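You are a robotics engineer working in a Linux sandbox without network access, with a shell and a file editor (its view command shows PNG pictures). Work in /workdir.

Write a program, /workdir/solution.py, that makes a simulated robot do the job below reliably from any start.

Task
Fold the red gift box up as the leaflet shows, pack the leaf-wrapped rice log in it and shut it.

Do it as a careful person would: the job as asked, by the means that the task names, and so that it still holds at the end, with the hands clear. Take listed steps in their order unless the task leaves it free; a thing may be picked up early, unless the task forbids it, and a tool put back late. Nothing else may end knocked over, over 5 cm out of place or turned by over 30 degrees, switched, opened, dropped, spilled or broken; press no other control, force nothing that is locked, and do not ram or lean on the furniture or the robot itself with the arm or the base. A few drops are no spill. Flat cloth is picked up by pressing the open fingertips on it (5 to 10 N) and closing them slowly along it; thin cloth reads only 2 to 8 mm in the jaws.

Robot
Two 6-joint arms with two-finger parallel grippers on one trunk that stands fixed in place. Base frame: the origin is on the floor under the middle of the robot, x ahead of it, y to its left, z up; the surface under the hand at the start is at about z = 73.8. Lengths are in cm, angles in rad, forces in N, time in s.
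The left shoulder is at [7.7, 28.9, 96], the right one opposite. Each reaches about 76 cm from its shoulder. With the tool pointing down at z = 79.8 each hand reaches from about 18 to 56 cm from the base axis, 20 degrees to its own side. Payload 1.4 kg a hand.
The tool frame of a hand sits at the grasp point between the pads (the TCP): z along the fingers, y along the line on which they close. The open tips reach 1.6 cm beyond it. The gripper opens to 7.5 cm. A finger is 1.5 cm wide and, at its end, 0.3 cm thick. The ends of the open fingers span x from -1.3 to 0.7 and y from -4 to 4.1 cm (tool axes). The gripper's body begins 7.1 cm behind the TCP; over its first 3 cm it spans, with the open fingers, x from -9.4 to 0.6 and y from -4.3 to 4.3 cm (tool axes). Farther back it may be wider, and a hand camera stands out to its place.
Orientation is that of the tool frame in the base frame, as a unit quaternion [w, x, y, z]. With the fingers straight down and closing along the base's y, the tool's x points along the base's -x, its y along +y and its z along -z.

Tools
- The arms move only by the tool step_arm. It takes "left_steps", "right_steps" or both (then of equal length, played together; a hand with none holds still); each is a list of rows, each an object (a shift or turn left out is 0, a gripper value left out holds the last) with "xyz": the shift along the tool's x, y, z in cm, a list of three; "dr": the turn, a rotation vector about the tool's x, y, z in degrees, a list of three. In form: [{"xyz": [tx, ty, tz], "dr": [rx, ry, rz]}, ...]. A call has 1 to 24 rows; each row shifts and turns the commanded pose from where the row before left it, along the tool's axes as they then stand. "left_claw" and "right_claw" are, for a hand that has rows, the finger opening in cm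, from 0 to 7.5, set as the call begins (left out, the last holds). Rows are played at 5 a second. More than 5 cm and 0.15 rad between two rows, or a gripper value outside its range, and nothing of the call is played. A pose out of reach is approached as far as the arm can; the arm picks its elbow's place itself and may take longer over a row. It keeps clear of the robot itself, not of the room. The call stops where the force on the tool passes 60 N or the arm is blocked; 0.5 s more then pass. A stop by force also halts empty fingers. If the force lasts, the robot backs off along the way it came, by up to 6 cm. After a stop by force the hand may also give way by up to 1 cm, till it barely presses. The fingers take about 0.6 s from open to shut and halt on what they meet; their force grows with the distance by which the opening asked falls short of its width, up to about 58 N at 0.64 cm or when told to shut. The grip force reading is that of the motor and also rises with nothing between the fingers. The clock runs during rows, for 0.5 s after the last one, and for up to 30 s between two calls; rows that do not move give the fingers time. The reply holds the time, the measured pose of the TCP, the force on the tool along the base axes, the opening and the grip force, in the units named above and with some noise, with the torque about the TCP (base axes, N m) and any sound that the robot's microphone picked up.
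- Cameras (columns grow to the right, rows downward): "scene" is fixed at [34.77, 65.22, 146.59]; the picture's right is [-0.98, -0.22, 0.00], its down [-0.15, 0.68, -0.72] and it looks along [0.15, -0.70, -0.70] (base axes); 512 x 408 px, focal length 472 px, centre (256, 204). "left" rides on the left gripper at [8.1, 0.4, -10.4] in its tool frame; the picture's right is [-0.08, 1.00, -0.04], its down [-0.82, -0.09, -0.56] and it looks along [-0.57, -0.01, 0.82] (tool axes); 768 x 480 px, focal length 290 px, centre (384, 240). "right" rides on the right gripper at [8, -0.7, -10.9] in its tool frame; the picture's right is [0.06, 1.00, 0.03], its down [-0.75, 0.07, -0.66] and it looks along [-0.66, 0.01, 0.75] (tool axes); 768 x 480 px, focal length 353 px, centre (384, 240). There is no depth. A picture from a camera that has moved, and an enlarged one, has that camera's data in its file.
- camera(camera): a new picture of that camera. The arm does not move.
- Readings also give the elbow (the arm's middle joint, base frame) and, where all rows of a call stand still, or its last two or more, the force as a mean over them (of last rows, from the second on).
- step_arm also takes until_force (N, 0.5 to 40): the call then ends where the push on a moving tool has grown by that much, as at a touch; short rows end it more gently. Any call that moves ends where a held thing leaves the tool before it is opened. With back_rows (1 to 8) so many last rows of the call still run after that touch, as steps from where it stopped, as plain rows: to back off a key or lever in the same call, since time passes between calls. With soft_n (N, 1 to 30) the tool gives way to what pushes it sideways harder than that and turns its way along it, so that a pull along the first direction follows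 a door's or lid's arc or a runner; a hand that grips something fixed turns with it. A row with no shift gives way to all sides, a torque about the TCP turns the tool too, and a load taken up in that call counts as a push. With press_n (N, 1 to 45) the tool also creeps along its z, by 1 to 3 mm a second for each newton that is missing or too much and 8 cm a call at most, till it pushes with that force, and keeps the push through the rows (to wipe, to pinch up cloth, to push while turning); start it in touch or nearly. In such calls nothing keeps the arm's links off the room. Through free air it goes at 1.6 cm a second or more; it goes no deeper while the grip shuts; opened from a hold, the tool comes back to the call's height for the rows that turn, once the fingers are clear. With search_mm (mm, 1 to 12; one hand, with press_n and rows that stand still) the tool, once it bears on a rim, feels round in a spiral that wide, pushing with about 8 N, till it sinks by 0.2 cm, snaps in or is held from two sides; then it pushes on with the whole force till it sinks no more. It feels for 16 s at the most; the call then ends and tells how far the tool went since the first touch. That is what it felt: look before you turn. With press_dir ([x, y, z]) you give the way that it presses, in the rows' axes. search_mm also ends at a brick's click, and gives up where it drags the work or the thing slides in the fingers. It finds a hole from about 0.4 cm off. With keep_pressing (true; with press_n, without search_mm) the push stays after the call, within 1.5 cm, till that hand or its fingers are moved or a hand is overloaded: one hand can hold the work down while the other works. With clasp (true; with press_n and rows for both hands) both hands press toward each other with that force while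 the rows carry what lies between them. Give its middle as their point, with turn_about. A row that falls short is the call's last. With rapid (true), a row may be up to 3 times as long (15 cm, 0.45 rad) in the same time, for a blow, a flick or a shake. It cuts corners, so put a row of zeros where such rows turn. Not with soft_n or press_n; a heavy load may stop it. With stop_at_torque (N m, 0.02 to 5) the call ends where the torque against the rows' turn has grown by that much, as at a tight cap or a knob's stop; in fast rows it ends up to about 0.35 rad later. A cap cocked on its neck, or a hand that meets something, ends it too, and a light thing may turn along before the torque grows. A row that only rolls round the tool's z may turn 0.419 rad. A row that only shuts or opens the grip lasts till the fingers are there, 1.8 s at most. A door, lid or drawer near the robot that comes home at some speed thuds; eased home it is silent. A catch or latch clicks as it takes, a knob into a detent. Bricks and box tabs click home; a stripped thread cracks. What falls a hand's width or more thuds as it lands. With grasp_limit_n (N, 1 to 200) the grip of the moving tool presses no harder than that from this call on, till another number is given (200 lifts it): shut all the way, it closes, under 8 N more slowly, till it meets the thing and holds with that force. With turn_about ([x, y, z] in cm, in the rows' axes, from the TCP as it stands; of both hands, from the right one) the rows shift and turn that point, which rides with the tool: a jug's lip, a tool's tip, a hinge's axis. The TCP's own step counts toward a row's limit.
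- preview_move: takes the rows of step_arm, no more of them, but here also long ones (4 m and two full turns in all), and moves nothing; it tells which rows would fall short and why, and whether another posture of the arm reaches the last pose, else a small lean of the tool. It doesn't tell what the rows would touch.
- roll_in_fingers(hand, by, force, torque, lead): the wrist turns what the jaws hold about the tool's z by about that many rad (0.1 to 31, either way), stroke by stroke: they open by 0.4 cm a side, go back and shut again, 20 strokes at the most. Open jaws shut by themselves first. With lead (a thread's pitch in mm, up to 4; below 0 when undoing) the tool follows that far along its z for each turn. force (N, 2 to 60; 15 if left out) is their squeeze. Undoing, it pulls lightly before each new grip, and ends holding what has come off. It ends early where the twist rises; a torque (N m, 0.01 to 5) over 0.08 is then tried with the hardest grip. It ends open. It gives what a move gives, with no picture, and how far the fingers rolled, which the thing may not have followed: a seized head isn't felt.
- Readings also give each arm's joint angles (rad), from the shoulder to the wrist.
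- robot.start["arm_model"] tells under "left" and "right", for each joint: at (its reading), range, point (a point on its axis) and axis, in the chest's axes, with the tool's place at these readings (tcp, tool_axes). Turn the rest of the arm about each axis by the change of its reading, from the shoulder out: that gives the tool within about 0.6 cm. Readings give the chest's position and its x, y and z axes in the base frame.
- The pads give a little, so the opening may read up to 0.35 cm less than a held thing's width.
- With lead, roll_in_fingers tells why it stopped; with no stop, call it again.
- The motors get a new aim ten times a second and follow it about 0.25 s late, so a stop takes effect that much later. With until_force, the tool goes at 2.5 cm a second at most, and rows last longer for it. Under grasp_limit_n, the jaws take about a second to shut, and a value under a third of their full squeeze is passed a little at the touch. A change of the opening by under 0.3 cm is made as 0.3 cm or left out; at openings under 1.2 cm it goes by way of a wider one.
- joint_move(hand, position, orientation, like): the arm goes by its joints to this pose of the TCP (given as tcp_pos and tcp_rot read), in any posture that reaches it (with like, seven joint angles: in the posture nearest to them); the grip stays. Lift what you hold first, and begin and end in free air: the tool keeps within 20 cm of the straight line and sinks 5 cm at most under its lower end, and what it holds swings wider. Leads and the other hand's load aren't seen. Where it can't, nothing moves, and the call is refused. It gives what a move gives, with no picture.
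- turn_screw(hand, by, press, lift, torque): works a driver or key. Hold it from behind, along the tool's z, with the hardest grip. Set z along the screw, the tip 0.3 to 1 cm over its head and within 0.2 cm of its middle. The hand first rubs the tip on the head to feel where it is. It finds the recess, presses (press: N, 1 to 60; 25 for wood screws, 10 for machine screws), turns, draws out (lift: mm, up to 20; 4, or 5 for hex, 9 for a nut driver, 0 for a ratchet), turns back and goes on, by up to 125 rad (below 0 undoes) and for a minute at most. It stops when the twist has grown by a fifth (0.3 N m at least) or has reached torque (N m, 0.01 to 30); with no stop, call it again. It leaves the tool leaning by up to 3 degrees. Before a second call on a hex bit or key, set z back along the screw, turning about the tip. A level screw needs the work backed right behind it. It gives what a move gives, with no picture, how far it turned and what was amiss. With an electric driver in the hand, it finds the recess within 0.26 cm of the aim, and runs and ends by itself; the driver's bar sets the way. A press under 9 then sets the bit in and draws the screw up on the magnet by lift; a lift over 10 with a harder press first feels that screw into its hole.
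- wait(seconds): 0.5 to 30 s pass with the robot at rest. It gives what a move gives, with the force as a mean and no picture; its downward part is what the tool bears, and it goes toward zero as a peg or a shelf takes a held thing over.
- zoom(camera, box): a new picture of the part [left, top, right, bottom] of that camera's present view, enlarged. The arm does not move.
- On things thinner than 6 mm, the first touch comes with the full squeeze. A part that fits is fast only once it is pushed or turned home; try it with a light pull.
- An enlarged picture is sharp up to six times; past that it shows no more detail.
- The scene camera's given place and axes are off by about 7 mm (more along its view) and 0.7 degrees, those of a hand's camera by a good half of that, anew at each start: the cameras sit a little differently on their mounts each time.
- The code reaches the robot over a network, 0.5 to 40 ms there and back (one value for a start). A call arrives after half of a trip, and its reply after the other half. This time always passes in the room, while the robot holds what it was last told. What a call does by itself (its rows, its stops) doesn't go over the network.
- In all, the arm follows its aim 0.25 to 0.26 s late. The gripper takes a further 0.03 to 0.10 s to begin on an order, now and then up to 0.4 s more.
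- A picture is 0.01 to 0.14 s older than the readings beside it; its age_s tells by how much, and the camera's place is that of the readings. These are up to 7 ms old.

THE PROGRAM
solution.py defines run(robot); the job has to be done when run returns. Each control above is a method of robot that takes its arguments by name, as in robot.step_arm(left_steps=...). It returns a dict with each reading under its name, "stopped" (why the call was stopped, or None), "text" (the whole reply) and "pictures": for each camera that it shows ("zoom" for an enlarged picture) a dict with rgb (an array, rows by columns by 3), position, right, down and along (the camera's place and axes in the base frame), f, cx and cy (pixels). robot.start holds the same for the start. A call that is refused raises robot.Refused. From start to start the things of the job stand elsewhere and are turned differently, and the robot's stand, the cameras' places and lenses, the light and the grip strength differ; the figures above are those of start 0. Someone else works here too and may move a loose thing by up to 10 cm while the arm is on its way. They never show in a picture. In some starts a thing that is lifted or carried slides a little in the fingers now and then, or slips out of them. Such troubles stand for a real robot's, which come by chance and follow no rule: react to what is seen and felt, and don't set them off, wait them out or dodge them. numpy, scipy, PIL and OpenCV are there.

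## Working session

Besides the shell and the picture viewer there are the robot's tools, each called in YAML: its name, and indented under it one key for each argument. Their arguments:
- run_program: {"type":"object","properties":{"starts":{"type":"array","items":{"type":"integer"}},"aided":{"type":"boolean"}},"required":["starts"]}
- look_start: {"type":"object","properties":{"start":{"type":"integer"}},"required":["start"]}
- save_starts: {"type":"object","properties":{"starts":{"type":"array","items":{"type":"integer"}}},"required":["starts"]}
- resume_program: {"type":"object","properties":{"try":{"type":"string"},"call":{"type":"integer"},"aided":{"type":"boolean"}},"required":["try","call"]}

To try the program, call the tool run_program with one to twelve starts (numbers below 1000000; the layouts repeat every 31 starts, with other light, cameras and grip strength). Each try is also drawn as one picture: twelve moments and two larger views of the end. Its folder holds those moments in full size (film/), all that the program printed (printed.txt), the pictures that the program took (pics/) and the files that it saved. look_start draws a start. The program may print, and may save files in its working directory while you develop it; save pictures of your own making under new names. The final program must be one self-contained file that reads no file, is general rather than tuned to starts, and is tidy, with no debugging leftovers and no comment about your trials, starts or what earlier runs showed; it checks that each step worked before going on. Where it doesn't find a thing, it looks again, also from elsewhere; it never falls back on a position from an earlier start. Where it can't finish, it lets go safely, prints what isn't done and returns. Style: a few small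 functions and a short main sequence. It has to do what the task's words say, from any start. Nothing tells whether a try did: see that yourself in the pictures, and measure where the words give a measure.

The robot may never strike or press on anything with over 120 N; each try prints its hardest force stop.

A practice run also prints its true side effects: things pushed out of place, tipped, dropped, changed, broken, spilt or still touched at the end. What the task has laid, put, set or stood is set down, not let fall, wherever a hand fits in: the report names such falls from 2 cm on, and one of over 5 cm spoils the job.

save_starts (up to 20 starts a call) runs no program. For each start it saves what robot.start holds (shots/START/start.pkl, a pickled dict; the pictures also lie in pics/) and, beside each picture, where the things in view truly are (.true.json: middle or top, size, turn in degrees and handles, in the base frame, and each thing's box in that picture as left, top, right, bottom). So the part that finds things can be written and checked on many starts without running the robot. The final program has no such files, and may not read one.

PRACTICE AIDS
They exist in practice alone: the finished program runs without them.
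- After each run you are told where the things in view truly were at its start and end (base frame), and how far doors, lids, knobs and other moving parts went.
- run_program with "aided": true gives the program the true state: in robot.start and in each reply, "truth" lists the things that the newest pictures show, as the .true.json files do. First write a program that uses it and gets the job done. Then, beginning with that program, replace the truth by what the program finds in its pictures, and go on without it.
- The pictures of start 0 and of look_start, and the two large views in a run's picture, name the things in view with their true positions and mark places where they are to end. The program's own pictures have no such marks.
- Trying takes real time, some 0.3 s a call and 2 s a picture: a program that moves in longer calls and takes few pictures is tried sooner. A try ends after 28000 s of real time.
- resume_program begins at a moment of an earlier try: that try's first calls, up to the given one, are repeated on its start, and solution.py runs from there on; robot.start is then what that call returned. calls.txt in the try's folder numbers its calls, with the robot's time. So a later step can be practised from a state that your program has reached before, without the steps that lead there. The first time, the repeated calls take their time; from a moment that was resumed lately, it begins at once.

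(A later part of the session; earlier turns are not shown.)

```bash
cd /workdir && cat tools/locks.py; python3 tools/locks.py 090 | cut -c1-260; grep -h -B2 " rim " runs/090_start{0,1,3,13}/log.txt | cut -c1-200
```

```text
import re,sys,glob
for d in sorted(glob.glob('/workdir/runs/%s_*'%sys.argv[1])):
    S={}; out=''
    for l in open(d+'/log.txt'):
        for k,v in re.findall(r'(\w+)=(-?\d+)',l): S[k]=int(v)
        if 'SAVED fold_ears' in l: s='L'
        if 'SAVED roll_left' in l: s='R'
        if re.match(r'#\d+ shut ',l): out+='\n%s %s F%d B%d e%d,%d %d'%(d.split('start')[1],s,S['F'],S['B'],S['eF'+s],S['eB'+s],S['t'+s])
        m=re.match(r'#\d+ lean \d+ is \S+ gap \S+ g\d+ z(\S+)',l)
        if m: out+=' %d(%s)'%(S['t'+s],m[1])
        if 'heard: click' in l and 'SAVED pack' not in out: out+=' C'
        m=re.match(r'#\d+ rim \[(.*?)\].* t(\d+)',l)
        if m: out+=' rim %s t%s %d'%(m[1].split()[1],m[2],S['t'+s])
    print(out[1:])
0 L F88 B89 e90,90 74 75(1.7) 78(1.5) 83(1.1) C 93(0.8) rim -0.05 t3 98
0 R F88 B89 e90,90 75 76(1.7) 80(1.5) C 88(1.2) rim 0.11 t0 96
1 L F87 B89 e90,90 74 74(1.9) 78(1.8) 86(1.4) C 94(1.2) rim 0.01 t0 96
1 R F88 B89 e90,90 73 74(2.0) 78(2.0) 87(1.5) C 95(1.3) rim 0.09 t0 95
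13 L F86 B90 e90,90 77 77(1.4) 82(1.2) C 89(0.8) rim -0.02 t0 95
13 R F90 B90 e90,90 55 56(1.5) 60(1.3) 69(1.0) 78(0.5) C 89(0.4) rim 0.1 t2 98
17 L F86 B88 e90,90 72 73(1.7) 77(1.6) 83(1.3) C 92(0.8) rim 0.02 t0 95
17 R F90 B88 e90,90 52 54(1.4) 58(1.2) 66(0.9) 78(0.5) 86(0.2) C 90(0.2) rim -1.92 t34 97
19 L F87 B89 e90,90 72 73(1.8) 77(1.7) 85(1.2) C 94(1.1) rim 0.06 t0 96
19 R F88 B89 e90,90 54 55(1.6) 58(1.5) 66(1.2) 76(0.9) 86(0.9) C 89(0.9) rim 0.16 t0 94
2 L F86 B89 e90,90 74 75(2.1) 79(2.1) 85(1.5) C 94(1.5) rim -0.14 t0 95
2 R F88 B89 e90,90 75 75(2.0) 80(1.8) C 87(1.6) rim -0.01 t0 95
21 L F88 B89 e90,90 73 74(2.1) 78(2.1) 85(1.6) C 94(1.4) rim 0.01 t0 95
21 R F88 B89 e90,90 75 76(2.1) 80(1.9) 87(1.6) C 96(1.2) rim 0.01 t0 95

3 L F88 B89 e90,90 75 76(1.9) 80(1.7) 86(1.3) C 95(1.1) rim 0.08 t0 96
3 R F89 B89 e90,90 75 76(1.6) 80(1.5) C 88(1.2) rim 0.06 t0 96
7 L F86 B90 e90,90 52 55(1.5) 57(1.5) 61(1.1) 64(0.9) 65(0.8) 66(0.8)
#484 eased 1.32 tip [42.42 12.02  1.94] aim [40.86 12.95  0.68] F [-2.  2.  4.] box [42.2, 2.8, 73.9] -1 t0 tL=96 iL=85
#492 survey [40.8  2.9] -0  {} box [42.2, 2.7, 73.9] -1 t0 tL=94
#495 rim [-0.75 -0.05 -0.45] tip [38.57 11.5   5.45] aim [33.71 12.22 -0.02] F [ 2. -1. 23.] box [42.2, 2.8, 74.4] -1 t3 eFL=89 eBL=89 tL=98 iL=82
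--
#552 eased 1.05 tip [41.42 -6.32  1.97] aim [39.77 -7.15  0.52] F [-2. -2.  4.] box [41.3, 2.6, 73.9] 0 t0 tR=91 iR=90
#560 survey [39.8  2.7] 1  {} box [41.3, 2.6, 73.9] 0 t0 F=89? eFL=89 tR=90
#563 rim [-0.43  0.11 -0.54] tip [37.95 -5.86  5.36] aim [33.67 -6.99 -0.62] F [ 1.  1. 22.] box [41.2, 2.6, 73.9] 0 t0 eFR=89 eBR=89 tR=96 iR=84
--
#505 eased 1.39 tip [43.11 10.93  1.86] aim [41.73 11.61  0.86] F [ 2. -3.  1.] box [40.4, 2.0, 73.4] 1 t0 iL=86
#513 survey [41.2  1.6] 0  {iL:179>185} box [40.4, 1.9, 73.4] 1 t0 F=88? eBL=89 tL=93 iL=87
#516 rim [-0.41  0.01 -0.23] tip [39.26 10.29  5.67] aim [36.14  9.9  -0.15] F [ 0.  0. 25.] box [40.4, 1.9, 73.4] 1 t0 tL=96 iL=85
--
#575 eased 1.46 tip [42.17 -7.58  1.62] aim [41.11 -7.82  0.75] F [-0. -0.  2.] box [39.7, 2.0, 73.4] 2 t0 iR=85
#583 survey [40.5  1.7] 1  {iR:179>173} box [39.7, 2.0, 73.4] 2 t0 F=89? tR=94
#586 rim [-0.36  0.09 -0.18] tip [38.82 -6.89  5.72] aim [35.78 -6.49 -0.79] F [ 1.  1. 25.] box [39.7, 2.0, 73.4] 2 t0 tR=95
--
#477 eased 1.24 tip [43.22 13.03  2.03] aim [41.82 13.8   0.76] F [0. 0. 6.] box [42.0, 3.9, 73.6] -1 t0 
#485 survey [41.5  4. ] -0  {tuck:14>21} box [42.0, 3.9, 73.6] -1 t0 tL=94
#488 rim [-0.36  0.08 -0.11] tip [39.76 12.69  5.79] aim [35.87 12.43 -0.16] F [-1. -0. 26.] box [42.0, 3.9, 73.6] -1 t0 eBL=89 tL=96 iL=84
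--
#545 eased 1.09 tip [42.47 -5.3   1.84] aim [41.   -6.14  0.49] F [-3. -5.  3.] box [41.4, 3.7, 73.6] 0 t0 tR=90 iR=91
#553 survey [41.1  3.7] -0  {iR?:179>183} box [41.4, 3.7, 73.6] 0 t0 tR=88
#556 rim [-0.33  0.06 -0.46] tip [39.22 -4.88  5.44] aim [35.36 -5.86 -0.98] F [-0. -2. 22.] box [41.4, 3.7, 73.7] 0 t0 eFR=89 eBR=89 tR=96 iR=83
--
   DESYNC? left [ 0.02  0.   -0.01 -0.01  0.01  0.02]
#499 survey [42.7  3. ] -11  {} box [43.7, 4.1, 74.8] -10 t0 F=88 tL=92
#502 rim [-0.58 -0.02 -0.53] tip [42.2  11.74  5.37] aim [36.74 12.4  -0.64] F [ 2. -2. 24.] box [43.7, 4.1, 74.8] -10 t0 tL=95 iL=84
--
#574 eased 1.65 tip [42.36 -6.38  1.56] aim [41.46 -7.03  0.61] F [0. 0. 4.] box [41.7, 4.2, 74.8] 3 t0 tR=82 iR=99
#582 survey [40.8  3.6] 2  {iR?:179>183} box [41.8, 4.7, 74.8] 3 t0 tR=80
#585 rim [-0.56  0.1  -0.6 ] tip [39.07 -5.    5.3 ] aim [35.21 -5.93 -1.24] F [ 0.  0. 24.] box [41.8, 4.7, 75.2] 3 t2 tR=98 iR=83
```

```bash
cd /workdir && cat dev/c_box.py && cat dev/d_things.py
```

```text
# ------------------------------------------------------- the box as it folds

def mirrored(half):
    return half + [(u, -v) for u, v in half[::-1]]


def lay_out_panels():
    """Each panel's parent, a point of its crease, the way it extends from there, and its corners."""
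    panels = {
        "base": (None, (0, 0), (1, 0), mirrored([(-5.09, 9.075), (5.09, 9.075)])),
        "front": ("base", (-5.09, 0), (-1, 0), mirrored(OUTLINE[1:4] + [(-5.09, 8.85)])),
        "back": ("base", (5.09, 0), (1, 0), mirrored([(5.09, 8.85), (10.8, 8.85)])),
        "lid": ("back", (10.8, 0), (1, 0), mirrored([(10.8, 8.27), (20.76, 8.27)])),
        "tuck": ("lid", (20.76, 0), (1, 0), mirrored(OUTLINE[29:35]))}
    ear = [(5.33, 8.85), (5.33, 13.3), (5.7, 13.52), (9.05, 13.52), (10.5, 11.05), (10.66, 8.85)]
    for side, sign in (("left", 1), ("right", -1)):
        for name, parent, crease, corners in (
                ("front ear", "front", 8.85, [(-u, v) for u, v in ear[::-1]]),
                ("back ear", "back", 8.85, ear),
                ("outer", "base", 9.075, [(-5.2, 9.075), (-5.2, 14.78), (5.2, 14.78), (5.2, 9.075)]),
                ("top", side + " outer", 14.78, [(-4.9, 14.78), (-4.9, 15.27), (4.9, 15.27), (4.9, 14.78)]),
                ("inner", side + " top", 15.27, [(-4.88, 15.27), (-4.6, 20.8), (4.6, 20.8), (4.88, 15.27)]),
                ("wing", "lid", 8.27, [(11.03, 8.27), (11.14, 9.05)] + OUTLINE[21:28])):
            panels[f"{side} {name}"] = parent, (0, sign * crease), (0, sign), [(u, sign * v) for u, v in corners[::sign]]
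    return {name: (parent, vec(*point, 0), vec(*way, 0), np.c_[corners, np.zeros(len(corners))])
            for name, (parent, point, way, corners) in panels.items()}


PANELS = lay_out_panels()
NAMES = list(PANELS)
RANGES = {name: (-50 if name == "lid" else -15, 100 if name in NAMES[:4] or "outer" in name else 118) for name in NAMES}


def lay_out_edges():
    """Points along all cuts and creases: place, outward direction, panel, and the crease it lies on (or -1)."""
    rows = []
    for index, (name, (_, _, _, corners)) in enumerate(PANELS.items()):
        for a, b in zip(corners, np.roll(corners, -1, 0)):
            creases = [i for i, (other, (parent, point, way, _)) in enumerate(PANELS.items())
                       if parent and name in (other, parent) and abs((a - point) @ way) + abs((b - point) @ way) < 0.02]
            count = int(np.linalg.norm(b - a) / 0.6)
            if index not in creases:
                rows += [(a + (b - a) * (i + 0.5) / count, np.cross(UP, unit(b - a)), index, max(creases, default=-1))
                         for i in range(count)]
    return [np.array(column) for column in zip(*rows)]


def long_sides(corners):
    """Six lines that bound a panel, as columns that give a negative product with (u, v, 1) inside it."""
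    outward = np.cross(UP, np.roll(corners, -1, 0) - corners)
    lines = outward - (outward * corners).sum(1)[:, None] * UP
    return lines[np.resize(np.argsort(-np.linalg.norm(outward, axis=1))[:(np.linalg.norm(outward, axis=1) > 1.3).sum()], 6)].T


EDGE_POINTS, EDGE_OUTWARD, EDGE_PANEL, EDGE_CREASE = lay_out_edges()
PANEL_SIDES = np.array([long_sides(corners) for _, _, _, corners in PANELS.values()])


class Box:
    """Where the box stands (x, y, heading of its lid side in rad) and how far each crease is bent (degrees)."""

    def __init__(self, place, angles=None):
        self.place, self.angles = np.array(place, float), dict(angles or dict.fromkeys(PANELS, 0.0))
        self.place[2] = (self.place[2] + np.pi) % (2 * np.pi) - np.pi

    @property
    def heading(self):
        return np.degrees(self.place[2])

    def at(self, u, v, z=0.0):
        return laid(self.place, (u, v, z))

    def hand(self, camera, lean=0.0, toward=0.0, slant=0.0):
        return attitude(camera + self.heading, lean, toward + self.heading, slant)

    def slope(self, name):
        """A flap's bend, with that of the narrow strip it hangs from."""
        return self.angles[name] + (self.angles[PANELS[name][0]] if name.endswith("inner") else 0)

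    def changed(self, shift=0.0, bends=()):
        box = Box(self.place + shift, self.angles)
        for name, bend in bends:
            box.angles[name] += bend
        return box

    def frames(self):
        """Axes and origin that carry each panel from the flat blank to where it is now."""
        axes, origins = [rot(UP * self.place[2])], [self.at(0, 0, CARD / 2)]
        for name in NAMES[1:]:
            parent, point, way, _ = PANELS[name]
            R, origin = axes[NAMES.index(parent)], origins[NAMES.index(parent)]
            axes.append(R @ rot(vec(way[1], -way[0], 0) * np.radians(self.angles[name])))
            origins.append(origin + (R - axes[-1]) @ point)
        return np.array(axes), np.array(origins)

    def edges(self):
        axes, origins = self.frames
        return np.einsum("nij,nj->ni", axes[EDGE_PANEL], EDGE_POINTS) + origins[EDGE_PANEL]

    def hidden(self, points, eye):
        """Which of the points lie behind a panel."""
        axes, origins = self.frames
        a, b = (points - origins[:, None]) @ axes, (eye - origins[:, None]) @ axes
        hit = a + (b - a) * (a[..., 2:] / (a[..., 2:] - b[..., 2:] + 1e-9))
        return ((a[..., 2] * np.sign(b[..., 2]) < -0.05) & ((hit + UP) @ PANEL_SIDES < 0).all(2)).any(0)

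    def outline(self, view):
        """The edges that a camera sees: their indices, pixels, and outward normals in the picture."""
        axes, points = self.frames[0][EDGE_PANEL], self.edges()
        outward, face = np.einsum("nij,nj->ni", axes, EDGE_OUTWARD), axes[:, :, 2]
        pixels = view.project(points)
        along, out, thick = (view.project(points + step) - pixels
                             for step in (0.6 * np.cross(face, outward), 0.1 * outward, 0.4 * CARD * face))
        normals = unit(along)[:, ::-1] * [-1, 1]
        normals *= np.sign((normals * out).sum(1))[:, None]
        pixels += normals * (abs((normals * thick).sum(1)) * (EDGE_CREASE < 0))[:, None]
        bent = np.array([abs(self.angles[name]) > 25 for name in NAMES] + [True])[EDGE_CREASE]
        inside = ((pixels > 4) & (pixels < np.array(view.rgb.shape[1::-1]) - 4)).all(1)
        seen = np.flatnonzero(bent & inside & (np.linalg.norm(along, axis=1) > 1.5))
        seen = seen[~self.hidden(points[seen], view.p)]
        return seen, pixels[seen], normals[seen]

    def silhouette(self, view):
        mask = np.zeros(view.rgb.shape[:2], np.uint8)
        for (_, _, _, corners), R, origin in zip(PANELS.values(), *self.frames):
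            cv2.fillConvexPoly(mask, np.int32(16 * view.project(corners @ R.T + origin)), 1, shift=4)
        return mask


def contrast(view, pixels, normals, span):
    """How strongly red card ends at each offset across the given edges."""
    steps = np.arange(-span - 2.5, span + 2.6, 0.5)
    colours = view.colours(pixels[:, None] + normals[:, None] * steps[:, None])
    tone = np.log(colours + 25)
    change = np.linalg.norm(tone[:, 3:-7] - tone[:, 7:-3], axis=2) + 1.5 * (redness(colours[:, 3:-7]) - redness(colours[:, 7:-3]))
    return steps[5:-5], np.nan_to_num(change) * (redness(colours[:, :-10]) > 0.24) * (redness(colours[:, 10:]) > 0.04)


def card_map(view, box):
    """For each pixel near the box, its area (cm2): positive where it looks like card, negative elsewhere."""
    red, scale = redness(view.smooth), view.f / np.linalg.norm(view.p - box.at(0, 0))
    coloured = np.ptp(view.smooth, axis=-1) / (view.smooth.max(-1) + 10) > 0.17
    near = coloured & (cv2.distanceTransform(1 - box.silhouette(view), cv2.DIST_L2, 3) < 9 * scale)
    table, card = np.percentile(np.r_[red[near], 0.1, 0.4], [25, 90])
    evidence = np.clip((red - 0.5 * table - 0.5 * card) * 5 / (card - table + 1e-3), -1, 1)
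    return np.float32(np.where(coloured, evidence, -0.2) / scale ** 2)


def match(box, views):
    """How well the pictures bear out the box's edges and its silhouette."""
    total = 0.0
    for view in views:
        _, pixels, normals = box.outline(view)
        clear = redness(view.colours(pixels[:, None])[:, 0]) > 0.04
        total += (np.clip(contrast(view, pixels, normals, 1.5)[1].max(1) / 0.15, 0, 1) - 0.1 - 0.35 * clear).sum()
        total += np.vdot(view.card, box.silhouette(view).astype(np.float32))
    return total


def find_box(box, views, names):
    """The box as the pictures show it, sought round an expected one whose named creases may be at any angle."""
    def best(boxes):
        return max(boxes, key=lambda other: match(other, views))

    def bend(box, chain, span, step):
        turns = sorted(np.arange(-span, span + 1, step), key=abs)
        boxes = (box.changed(0, zip(chain, np.diff(np.r_[0, slopes, 0]))) for slopes in itertools.product(turns, repeat=max(len(chain) - 1, 1)))
        return best([box] + [other for other in boxes if all(RANGES[name][0] < other.angles[name] < RANGES[name][1] for name in chain)])

    def slide(box, step, count):
        for way in np.diag([step, step, 0.06 * step]):
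            box = best(box.changed(way * i) for i in range(-count, count + 1))
        return box

    for view in views:
        view.card = card_map(view, box)
    for step, count, ranges in ((2, 6, ()), (0.7, 4, (10, 6, 3)), (0.25, 2, (4, 2.5))):
        box = slide(box, step, count)
        if step > 0.5 and ("back" in names or box.angles["back"] > 20):
            box = bend(box, ("back", "lid", "tuck"), 96 if step > 1 else 40, 12 if step > 1 else 8)
        for name in NAMES[1:]:
            if name in names or name in NAMES[:5]:
                box = bend(box, [name], 120 if name in names or name == "tuck" else 24, 8 if step > 1 else 4)
        box = fit_box(box, views, [name for name in NAMES[1:] if "top" not in name], ranges)
    return box


def fit_box(box, views, names, ranges):
    """The box moved, and the named creases bent, onto the edges in the pictures."""
    spread = np.r_[2, 2, 0.1, [10] * len(names), ([0.04] * 3 + [0.002] * 3) * len(views)]
    x, poses = np.zeros(len(spread)), [(view.p, view.R) for view in views]

    def state(x):
        slips = x[3 + len(names):].reshape(-1, 6)
        return box.changed(x[:3], zip(names, x[3:])), [(p + s[:3], rot(s[3:]) @ R) for (p, R), s in zip(poses, slips)]

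    for span in ranges:
        found, now = [], state(x)[0]
        for view in views:
            seen, pixels, normals = now.outline(view)
            steps, change = contrast(view, pixels, normals, span)
            keep = change.max(1) > 0.07
            offsets = steps[(np.sqrt(np.maximum(change, 0)) * (1 - 0.3 * abs(steps) / span)).argmax(1)]
            found.append((seen[keep], (view.project(now.edges()[seen]) + normals * offsets[:, None])[keep], normals[keep]))

        def misses(x):
            moved, eyes = state(x)
            points = moved.edges()
            gaps = np.concatenate([((view.project(points[seen], eye) - pixels) * normals).sum(1)
                                   for view, eye, (seen, pixels, normals) in zip(views, eyes, found)])
            return np.r_[np.sign(gaps) * np.sqrt(np.log1p((gaps / max(0.8, span / 5)) ** 2)), x / spread]

        x = least_squares(misses, x, x_scale=spread, max_nfev=8).x
        for view, eye in zip(views, state(x)[1]):
            view.p, view.R = eye
    return state(x)[0]

# ------------------------------------------------------ the log and the table

LOG_RADIUS, LOG_CORE = 2.25, 4.0


def yellowness(colours):
    return (colours[..., 1] - colours[..., 2]) / (colours[..., 1] + colours[..., 2] + 20)


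def find_log(view, around=(52, -8), radius=36):
    """The log's place (x, y, heading of its axis in rad) and how well its shape shows (0 to 1), or None."""
    colours, cells = table_map(view, LOG_RADIUS)
    red, yellow = redness(colours), yellowness(colours)
    near = np.linalg.norm(cells[..., :2] - around[:2], axis=-1) < radius
    coloured = near & (red + yellow > 0.14)
    if coloured.sum() < 200:
        return None
    green = near & (red < min(np.percentile(red[coloured], 35) - 0.06, 0.07)) & (yellow > 0.13)
    green = cv2.morphologyEx(green.astype(np.uint8), cv2.MORPH_CLOSE, np.ones((5, 5), np.uint8))
    count, labels = cv2.connectedComponents(cv2.morphologyEx(green, cv2.MORPH_OPEN, np.ones((3, 3), np.uint8)))
    blobs = [labels == i for i in range(1, count) if 40 < (labels == i).sum() < 700]
    if not blobs:
        return None
    blob = max(blobs, key=lambda b: np.nansum(yellow[b] - 2 * red[b]))
    middle = cells[blob].mean(0)
    close = np.linalg.norm(cells - middle, axis=-1) < 12
    rays, evidence = unit(cells[close] - view.p), np.where(blob, 1.0, -1.0 * coloured)[close]

    def cover(place):
        core = laid(place, [(u, 0, LOG_RADIUS) for u in np.linspace(-LOG_CORE, LOG_CORE, 9)]) - view.p
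        gap = np.sqrt(abs((core ** 2).sum(1) - (rays @ core.T) ** 2).min(1))
        return np.clip(LOG_RADIUS + 0.5 - gap, 0, 1)

    first = max((vec(*middle[:2], turn) for turn in np.arange(0, np.pi, 0.15)), key=lambda p: cover(p) @ evidence)
    place = minimize(lambda p: -cover(p) @ evidence, first, method="Nelder-Mead",
                     options={"initial_simplex": first + np.eye(4, 3) * [1, 1, 0.15], "xatol": 0.01}).x
    return place, cover(place) @ (evidence > 0) / max(cover(place).sum(), 0.8 * blob.sum())


def bare_table(view, box):
    """Which cells of the table's map show bare table top."""
    colours = table_map(view, cell=1.0)[0]
    points, outward = outline_samples()
    rim = view.colours(view.project(laid(box.place, [points + 1.5 * outward])))[0]
    hue, rim = (np.stack([redness(c), yellowness(c)], -1) for c in (colours, rim))
    return (abs(hue - np.median(rim[rim.sum(1) > 0.12], axis=0)) < [0.04, 0.075]).all(-1)


def find_room(views, box, log):
    """The table's near edge (x as a polynomial of y), where to fold the box (x, y), and where the log can wait meanwhile."""
    cells = table_map(views[0], cell=1.0)[1]
    free = sum(cv2.morphologyEx(bare_table(view, box).astype(np.uint8), cv2.MORPH_OPEN, np.ones((3, 3))) * weight
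               for view, weight in zip(views, [3] + [1] * len(views))) >= 3
    free = free.astype(np.uint8)
    for points in (box.edges(), laid(log, mirrored([(-8, 4), (8, 4)]) @ np.eye(2, 3))):
        cv2.fillConvexPoly(free, cv2.convexHull(np.round((points - cells[0, 0])[:, 1::-1]).astype(np.int32)), 1)
    free = cv2.morphologyEx(free, cv2.MORPH_CLOSE, np.ones((3, 3)))
    y = np.arange(-25, 30)

    def step_at(line):
        rows = np.round(line[0] + line[1] * y - cells[0, 0, 0]).astype(int) + np.arange(-5, 5)[:, None]
        return (free[rows, y - int(cells[0, 0, 1])].mean(1) * np.sign(np.arange(-5, 5) + 0.5)).sum()

    edge, slope = max(itertools.product(range(14, 42), np.arange(-0.4, 0.41, 0.04)), key=step_at)
    centre = vec(np.interp(edge, [26, 38], [43, 47]), 3)
    clearance = cv2.distanceTransform(free, cv2.DIST_L2, 5)
    spots = [vec(*centre + (far * heading(way))[:2], np.radians(way + 90)) for far in (29, 31) for way in range(-60, -34, 5)]
    return (slope, edge), centre, max(spots, key=lambda s: min(clearance[tuple((s[:2] - cells[0, 0, :2]).astype(int))], 9)
                                      - 0.1 * np.linalg.norm(s[:2] - centre - [19, -22]))
```

```bash
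cd /workdir && cat dev/b_flat.py; ls tools
```

```text
# ---------------------------------------------------------- the flat blank

# Half of the blank's outline (cm): u runs from the front wall to the lid, v to the left.
OUTLINE = [(-9.7, 0), (-10.0, 0.75), (-10.78, 1.1), (-10.78, 8.85), (-10.66, 8.85), (-10.5, 11.05), (-9.05, 13.52),
           (-5.7, 13.52), (-5.2, 13.52), (-5.2, 14.78), (-4.9, 14.78), (-4.6, 20.8), (4.6, 20.8), (4.9, 14.78),
           (5.2, 14.78), (5.2, 13.52), (5.7, 13.52), (9.05, 13.52), (10.5, 11.05), (10.6, 9.9), (11.0, 9.6),
           (11.5, 9.9), (12.1, 10.7), (12.9, 11.5), (13.95, 12.3), (15.25, 13.13), (18.6, 13.13), (20.35, 8.27),
           (20.76, 8.27), (20.76, 7.85), (23.75, 7.85), (24.6, 7.68), (25.3, 7.2), (25.8, 6.5), (25.98, 5.65),
           (25.98, 0)]
CARD = 0.2


def redness(colours):
    return (colours[..., 0] - colours[..., 1]) / (colours[..., 0] + colours[..., 1] + 20)


def laid(place, points):
    """Points of the blank's frame on the table; place is x, y and the lid's heading (rad)."""
    return np.asarray(points, float) @ rot(UP * place[2]).T + [place[0], place[1], 0]


def outline_samples():
    """Points along the blank's outline, with the outward direction at each."""
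    points, normals = [], []
    for a, b in zip(np.array(OUTLINE), np.array(OUTLINE[1:])):
        count, (du, dv) = int(np.linalg.norm(b - a) / 0.6), unit(b - a)
        for i, side in itertools.product(range(count), (1, -1)):
            u, v = a + (b - a) * (i + 0.5) / count
            points.append((u, side * v, 0))
            normals.append((-dv, side * du, 0))
    return np.array(points), np.array(normals)


def table_map(view, height=0.0, cell=0.5):
    """The picture spread over the table, with the place of each cell."""
    x, y = np.meshgrid(np.arange(-5, 100, cell), np.arange(-55, 70, cell), indexing="ij")
    cells = np.stack([x, y, np.full_like(x, height)], -1)
    return view.colours(view.project(cells)), cells


def card_evidence(view):
    """For each cell of the table's map: 1 where it looks like card, -1 like table, 0 like neither."""
    colours, cells = table_map(view)
    red = np.nan_to_num(redness(colours))
    coloured = np.nan_to_num(np.ptp(colours, axis=-1) / (colours.max(-1) + 10)) > 0.17
    near = coloured & (abs(cells[..., 0] - 50) < 20) & (abs(cells[..., 1] - 5) < 45)
    if near.sum() < 200:
        return 0 * red
    table, card = np.percentile(red[near], [25, 93])
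    return np.clip((red - 0.4 * table - 0.6 * card) * 5 / (card - table + 1e-3), -1, 1) * coloured


def search_blank(*views):
    """Place of the flat blank that best matches the pictures, and how well (0 to 1)."""
    evidence = np.clip(sum(map(card_evidence, views)), -1, 1).astype(np.float32)
    cells = table_map(views[0])[1]
    corners = np.array([(u, v, 0) for u, v in OUTLINE] + [(u, -v, 0) for u, v in OUTLINE[::-1]])
    best = np.zeros(3), 0.0
    for turn in np.radians(np.arange(0, 360, 3)):
        shape = np.zeros((121, 121), np.uint8)
        cv2.fillPoly(shape, [np.round(laid((0, 0, turn), corners)[:, 1::-1] * 2 + 60).astype(np.int32)], 1)
        pattern = 2.0 * shape - cv2.dilate(shape, np.ones((9, 9), np.uint8))
        _, score, _, (j, i) = cv2.minMaxLoc(cv2.matchTemplate(evidence, pattern.astype(np.float32), cv2.TM_CCORR))
        if score / abs(pattern).sum() > best[1]:
            best = vec(*cells[i + 60, j + 60, :2], turn), score / abs(pattern).sum()
    return best


def trace_outline(view, place, pose_of, spread, ranges):
    """Fit the unknowns of `pose_of` (a camera pose) to the blank's edges in a picture.
    Returns them and the edges that agree: points, their pixels and the normals there."""
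    points, outward = outline_samples()
    points, outward = laid(place, points), outward @ rot(UP * place[2]).T
    points[:, 2] = np.where(((view.p - points) * outward).sum(1) > 0, 0.02, CARD - 0.02)
    x = np.zeros(len(spread))
    for span in ranges:
        pose = pose_of(x)
        pixels = view.project(points, pose)
        normals = unit(view.project(points + 0.1 * np.cross(UP, outward), pose) - pixels)[:, ::-1] * [-1, 1]
        steps = np.arange(-span - 3, span + 3.1, 0.5)
        colours = view.colours(pixels[:, None] + normals[:, None] * steps[:, None])
        red = redness(colours)
        drop = np.nan_to_num(red[:, 4:-8] - red[:, 8:-4]) * (red[:, :-12] > 0.22)
        drop *= colours[:, 12:, 0] > 0.45 * colours[:, :-12, 0]
        seen = drop.max(1) > 0.05
        found = (pixels + normals * steps[6:-6][drop.argmax(1), None])[seen]

        def misses(x):
            return np.r_[((view.project(points[seen], pose_of(x)) - found) * normals[seen]).sum(1), x / spread]

        x = least_squares(misses, x, loss="cauchy", f_scale=max(0.7, span / 6), x_scale=spread, max_nfev=20).x
    good = abs(misses(x)[:len(found)]) < 1.2
    return x, (points[seen][good], found[good], normals[seen][good])


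def refine_blank(view, place, ranges=(8, 5, 3)):
    """The blank's place by its edges, and the number of edge points that agree."""
    centre = vec(place[0], place[1], 0)

    def pose_of(x):
        back = rot(-UP * x[2])
        return centre + back @ (view.p - centre - [x[0], x[1], 0]), back @ view.R

    x, edges = trace_outline(view, place, pose_of, vec(3, 3, 0.1), ranges)
    return place + x, len(edges[0])


def sight(view, place, ranges):
    """A camera's true pose by the flat blank at a known place, and the edges that gave it."""
    def pose_of(x):
        return view.p + x[:3], rot(x[3:]) @ view.R

    x, edges = trace_outline(view, place, pose_of, vec(1.5, 1.5, 1.5, 0.08, 0.08, 0.08), ranges)
    return pose_of(x), edges


# ------------------------------------------------------------- calibration

ERROR_SPREAD = np.r_[[0.04] * 6, [2.0] * 3, [0.7] * 3, [0.006] * 3]


def find_fingertips(arm, view):
    """Corners of the two fingertips in the tool's frame, with their pixels, where they show against the card."""
    found = []
    for side in (-1, 1):
        corner = vec(0.6, side * (arm.opening / 2 + 0.12), 0)
        u, v = np.round(view.project(corner, arm.eye_in_tool(arm.errors))).astype(int) - 40
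        patch = view.rgb[v:v + 80, u:u + 80].astype(np.float32)
        vivid = cv2.resize(patch[..., 0] - patch[..., 1], None, fx=4, fy=4, interpolation=cv2.INTER_CUBIC)
        if redness(patch[:4]).min() < 0.2:
            continue
        _, labels, stats, _ = cv2.connectedComponentsWithStats((vivid < 0.52 * np.median(vivid[:16])).astype(np.uint8))
        if len(stats) > 1:
            rows, columns = np.nonzero(labels == 1 + stats[1:, cv2.CC_STAT_AREA].argmax())
            top = columns[rows <= rows.min() + 6]
            if rows.min() > 16 and rows.max() == 319 and np.ptp(top) < 48:
                found.append((corner, vec(u + top.mean() / 4 - 0.375, v + rows.min() / 4 - 0.25)))
    return found


def solve_errors(arm):
    """Joint offsets, the arm's stand and the camera's seat, from all its sightings of the blank."""
    def misses(errors):
        parts = [errors / ERROR_SPREAD]
        for view, sag, (points, pixels, normals), tips in arm.sightings:
            parts.append(((view.project(points, arm.eye(view.q, errors, sag)) - pixels) * normals).sum(1) / 3)
            parts += [(view.project(corner, arm.eye_in_tool(errors)) - pixel) * 1.5 for corner, pixel in tips]
        return np.concatenate(parts)

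    fit = least_squares(misses, arm.errors, loss="soft_l1", x_scale=ERROR_SPREAD, max_nfev=25)
    arm.errors = fit.x
    for view, *_ in arm.sightings:
        view.p, view.R = arm.eye(view.q)
    return 3 * np.median(abs(fit.fun))


def viewpoints(rig, arm, place, count):
    """Postures, as different as can be, from which the hand's camera sees the blank."""
    middle, found = laid(place, (4, 0, 0)), []
    for short in (0, 7, 14, 21):
        target = middle + short * unit((arm.points[0] - middle) * [1, 1, 0])
        for camera, lean, toward in itertools.product(range(0, 360, 30), (12, 35), range(0, 360, 60)):
            R = attitude(camera, lean, toward)
            along = R @ [-0.52, 0, 0.85]
            p = target - 30 * along - R @ arm.eye_in_tool(arm.errors)[0]
            if along[2] < -0.65 and p[2] > 9.5 and p[0] < 54:
                q = arm.reach(p, R, arm.zero, 0.12, 0)
                if q is not None and 0.8 < q[2] < 2.5 and clearance(rig, arm, [q]) > 4:
                    found.append(q)
        if len(found) > 2 * count:
            break
    chosen = sorted(found, key=lambda q: np.linalg.norm(q - arm.q))[:1]
    while len(chosen) < min(count, len(found)):
        chosen.append(max(found, key=lambda q: min(np.linalg.norm((q - c) * [1, 1, 1, 1, 1.5, 0.5]) for c in chosen)))
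    return sorted(chosen, key=lambda q: q[5])


def park(rig, *arms):
    rig.play({arm: arm.swing(arm.aim, vec(0, -0.3, 2.05, 1.38, 1.57, 0)) for arm in arms})


def spot_blank(rig):
    """The flat blank's place by the scene camera, with the enlarged picture that gave it."""
    for _ in range(3):
        place, score = search_blank(rig.overview())
        if score > 0.35:
            view = rig.overview(laid(place, outline_samples()[0]))
            return refine_blank(view, place, (14, 8, 5, 3))[0], view
    raise Trouble("the flat box is not in sight")


def calibrate(rig):
    """Use the flat blank as a target to learn where the cameras and fingertips truly are. Returns its place."""
    park(rig, *rig.arms)
    place, view = spot_blank(rig)
    rig.scene.p, rig.scene.R = sight(view, place, (6, 4, 3))[0]
    for arm in rig.arms:
        for _ in range(3):
            arm.sightings, miss = [], np.inf
            for q in viewpoints(rig, arm, place, 7):
                rig.play({arm: arm.swing(arm.aim, q) + [q] * 3}, {arm: 7.5})
                view = rig.look(arm)
                edges = sight(view, place, (50, 35, 25, 16, 10, 6, 4, 3))[1]
                if len(edges[0]) > 60:
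                    arm.sightings.append((view, arm.sag(view.q), edges, find_fingertips(arm, view)))
                    miss = solve_errors(arm)
            park(rig, arm)
            before, place = place, spot_blank(rig)[0]
            if len(arm.sightings) > 3 and miss < 1.2 and np.linalg.norm(laid(place, (20, 0, 0)) - laid(before, (20, 0, 0))) < 0.4:
                break
            arm.errors = np.zeros(15)
        else:
            raise Trouble(f"the {arm.name} hand could not be calibrated")
    shift = (rig.left.errors[6:9] + rig.right.errors[6:9]) * [0.5, 0.5, 0]
    for arm in rig.arms:
        arm.errors[6:9] -= shift
    for view in [rig.scene] + [sighting[0] for arm in rig.arms for sighting in arm.sightings]:
        view.p = view.p - shift
    return place - shift
data.py
ed.py
ev.py
fake.py
l.sh
layouts.pkl
lid.sh
locks.py
log.sh
mont.py
part.sh
pc.py
pic.py
pries.py
shovesim.py
show.sh
sum.sh
sweep.py
turns.py
```

```bash
cd /workdir && grep -n "def plan_shove" dev/e_moves.py && diff -rq dev bak/090 | head; cat tools/fake.py | head -40; cat tools/ev.py | head -40
```

```text
169:def plan_shove(rig, place, goal):
Files dev/all.py and bak/090/all.py differ
Only in dev: cal_fit.pkl
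Files dev/e_moves.py and bak/090/e_moves.py differ
Only in dev: main_to_B.txt
"""dry run of solution.py's motions with an ideal robot (no physics): python3 tools/fake.py"""
import sys,time,numpy as np
sys.path.insert(0,'/workdir')
import solution as S
def play(self,tracks,claws=None,**o):
    for arm,t in tracks.items():
        arm.aim=arm.q=t[-1]
        if (claws or {}).get(arm) is not None: arm.opening=claws[arm]
    g=gap(self)
    if g<3.5: print('   gap %.1f'%g,[f.name for f in __import__('traceback').extract_stack()[3:-1]])
    return True
S.Rig.play=play; S.Rig.anchor=lambda *a:None
S.shot=lambda rig,box,tag,arm=None,*a,**k: None
S.own=lambda rig,arm,tag,*a,**k: None
def gap(rig):
    a,b=[x.bulk(x.q) for x in rig.arms]; return (S.cdist(a[:,:3],b[:,:3])-a[:,3:]-b[:,3]).min()
def survey(rig,*a,**k): S.expect(rig,*a,**k); S.stand_by(rig); return rig.box
S.survey=survey; S.pack_log=lambda *a:None; S.save=lambda *a,**k:None; S.say=lambda *a,**k:None
S.Spy.take=lambda s,r:None
class R:
    start={'time':float(sys.argv[1]) if len(sys.argv)>1 else 0}; Refused=Exception
t=time.time(); S.run(R); print('cpu',time.time()-t)
import os; os.environ['OMP_NUM_THREADS']=os.environ['OPENBLAS_NUM_THREADS']='1'
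import sys; sys.path.insert(0,'/workdir/tools'); A=sys.argv[1:]; sys.argv=['/tmp/t']
from data import *
import all as S
cv2.setNumThreads(1)
AB={n:SHORT[TRUE[n][13:]] for n in NAMES[1:]}
def load(f):
    d=pickle.load(open(f,'rb')); V=[]
    for rgb,fo,c,p,R in d[0]:
        v=View(dict(rgb=rgb,f=fo,cx=c[0]+.5,cy=c[1]+.5,position=p,right=R[:,0],down=R[:,1],along=R[:,2])); V.append(v)
    exp,true=Box(d[1],d[2]),Box(d[3],d[4])
    names=d[6] if len(d)>6 else [n for n in NAMES if abs(exp.angles[n]-true.angles[n])>12]
    return V,exp,true,d[5],names
def one(f):
    V,exp,true,fresh,names=load(f); t=time.process_time()
    box=find_box(exp,V,names); t=time.process_time()-t; m=match(box,V)
    V2=load(f)[0]; ref=fit_box(true,V2,[],(8,5,3))
    for a,b in zip(V,V2): b.card=a.card
    e=(box.place-ref.place); e[2]=np.degrees((e[2]+np.pi)%(2*np.pi)-np.pi)
    bad=' '.join('%s%s %.0f>%.0f'%(AB[n],'' if n in fresh else '?',true.slope(n),box.slope(n)) for n in NAMES[1:] if 'top' not in n and abs(box.slope(n)-true.slope(n))>(3 if n in fresh else 6))
    return f,t,m,match(ref,V2),e,bad
if __name__=='__main__':
    import multiprocessing as mp
    F=sorted((f for a in A for f in glob.glob('/workdir/runs/%s*/sv*.pkl'%a)),key=lambda f:(f[:f.rindex('/')],int(f[f.rindex('sv')+2:-4]))); T=[];M=[]
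    for f,t,m,mt,e,bad in mp.Pool(2).imap(one,F):
        T.append(t);M.append(m)
        if bad or abs(e/[1,1,3]).max()>0.25: print(f[14:-4],'%.0f/%.0f'%(m,mt),e.round(1),bad,flush=True)
    print(len(F),'samples, cpu',np.mean(T),'match',np.percentile(M,[0,10,50,100]))
```

```bash
cd /workdir && cat tools/turns.py; python3 tools/turns.py 090 | cut -c1-230; grep -h "push .* far" runs/090_start{7,13,0}/log.txt | cut -c1-60 | awk '{printf "%s:%s/%s ", $2,$4,$8} END {print ""}'
```

```text
import re,sys,glob
for d in sorted(glob.glob('/workdir/runs/%s*'%sys.argv[1])):
    S={}; out=''; s=None
    for l in open(d+'/log.txt'):
        for k,v in re.findall(r'(\w+)=(-?\d+)',l): S[k]=int(v)
        if 'SAVED fold_ears' in l or s is None: s='L'
        if 'SAVED roll_left' in l: s='R'
        m=re.match(r'#\d+ (\d+\.\d) (-?\d\.\d) tip',l)
        if m:
            if m[1]=='19.0': out+='\n%s %s'%(d.split('start')[1],s)
            if float(m[1])<10: out+=' %s%d/%d(%s)'%('o%d '%S['o'+s] if S['o'+s]<88 else '',S.get('t'+s,0),S['i'+s],m[2])
    if out: print(out[1:])
0 L 3/19(-0.1) 15/36(-0.5) 32/40(-0.0) 58/42(0.1) 77/41(0.2) 100/40(0.2) 103/50(0.4) 92/74(0.1)
0 R 3/15(-0.0) 18/30(-0.4) 41/31(-0.1) 67/30(0.2) 86/29(0.3) 103/33(0.4) 104/48(0.5) 97/67(0.1)
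1 L 3/20(0.1) 13/36(-0.1) 26/42(0.2) 51/45(0.2) 69/46(0.4) 92/46(0.3) 101/51(0.4) 96/69(0.0)
1 R 5/16(-0.0) 18/29(-0.2) 36/30(0.2) 63/30(0.3) 82/30(0.4) 102/33(0.3) 103/47(0.5) 97/68(0.1)
13 L 3/19(-0.0) 13/34(-0.3) 26/41(0.2) 52/43(0.3) 72/44(0.3) 95/43(0.2) 102/50(0.2) 74/103(-0.4)
13 R o84 4/27(0.2) 8/36(0.0) 15/52(0.1) 16/79(0.3) 15/99(0.4) 14/124(0.3) 13/140(0.3) 27/136(-0.1)
17 L 3/20(0.0) 13/37(-0.3) 24/44(0.3) 49/47(0.3) 67/48(0.4) 90/49(0.3) 100/53(0.4) 98/67(0.0)
17 R o87 4/23(0.1) 11/36(-0.1) 21/46(0.3) 29/67(0.4) 28/87(0.4) 26/114(0.2) 26/127(0.3) 28/135(0.0)
19 L 3/18(0.1) 14/35(-0.0) 29/40(0.4) 56/41(0.2) 75/41(0.3) 100/41(0.1) 103/50(0.4) 88/80(0.1)
19 R 4/22(0.0) 11/36(0.0) 19/47(0.3) 23/72(0.4) 22/94(0.4) 20/121(0.1) 19/133(0.2) 30/135(-0.2)
2 L 4/16(0.0) 18/30(-0.3) 35/31(0.3) 63/31(0.3) 82/31(0.4) 102/34(0.3) 102/48(0.5) 95/71(0.1)
2 R 4/16(0.0) 17/31(-0.2) 34/32(0.2) 62/32(0.2) 81/32(0.4) 102/34(0.3) 103/46(0.7) 100/64(0.3)
21 L 5/18(0.0) 21/31(-0.4) 38/32(0.1) 64/32(0.2) 82/32(0.4) 103/34(0.4) 103/48(0.7) 97/68(0.3)
21 R 5/17(0.0) 18/31(-0.3) 37/32(0.0) 64/32(0.1) 82/31(0.4) 103/33(0.3) 103/45(0.7) 102/62(0.3)
3 L 3/23(0.0) 12/39(-0.3) 25/48(0.1) 48/51(0.2) 64/53(0.4) 85/54(0.3) 99/55(0.4) 93/74(0.2)
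3 R o87 4/24(-0.0) 11/36(-0.3) 23/47(-0.1) 45/52(0.2) 62/54(0.3) 83/55(0.2) 97/56(0.3) 91/76(-0.1)
7 L 3/21(0.1) 13/38(0.0) 21/50(0.2) 22/77(0.3) 21/98(0.3) 19/122(0.2) 18/136(0.1) 30/134(-0.2)
96:1.1/85 106:3.9/74 112:7.0/53 113:6.9/116 124:2.7/162 136:0.6/153 148:0.6/148 148:0.3/151 96:3.0/96 106:2.6/109 112:2.5/112 113:2.4/114 124:1.0/136 136:1.1/135 148:2.3/138 148:3.1/141 96:3.1/89 106:4.7/93 112:6.4/97 113:5.2/123 124:3.4/139 136:2.9/140 148:3.7/142 148:4.2/144 96:2.8/88 106:4.4/93 112:5.0/107 113:4.5/117 124:3.2/135 136:3.2/136 148:4.1/140 148:4.8/143 
```

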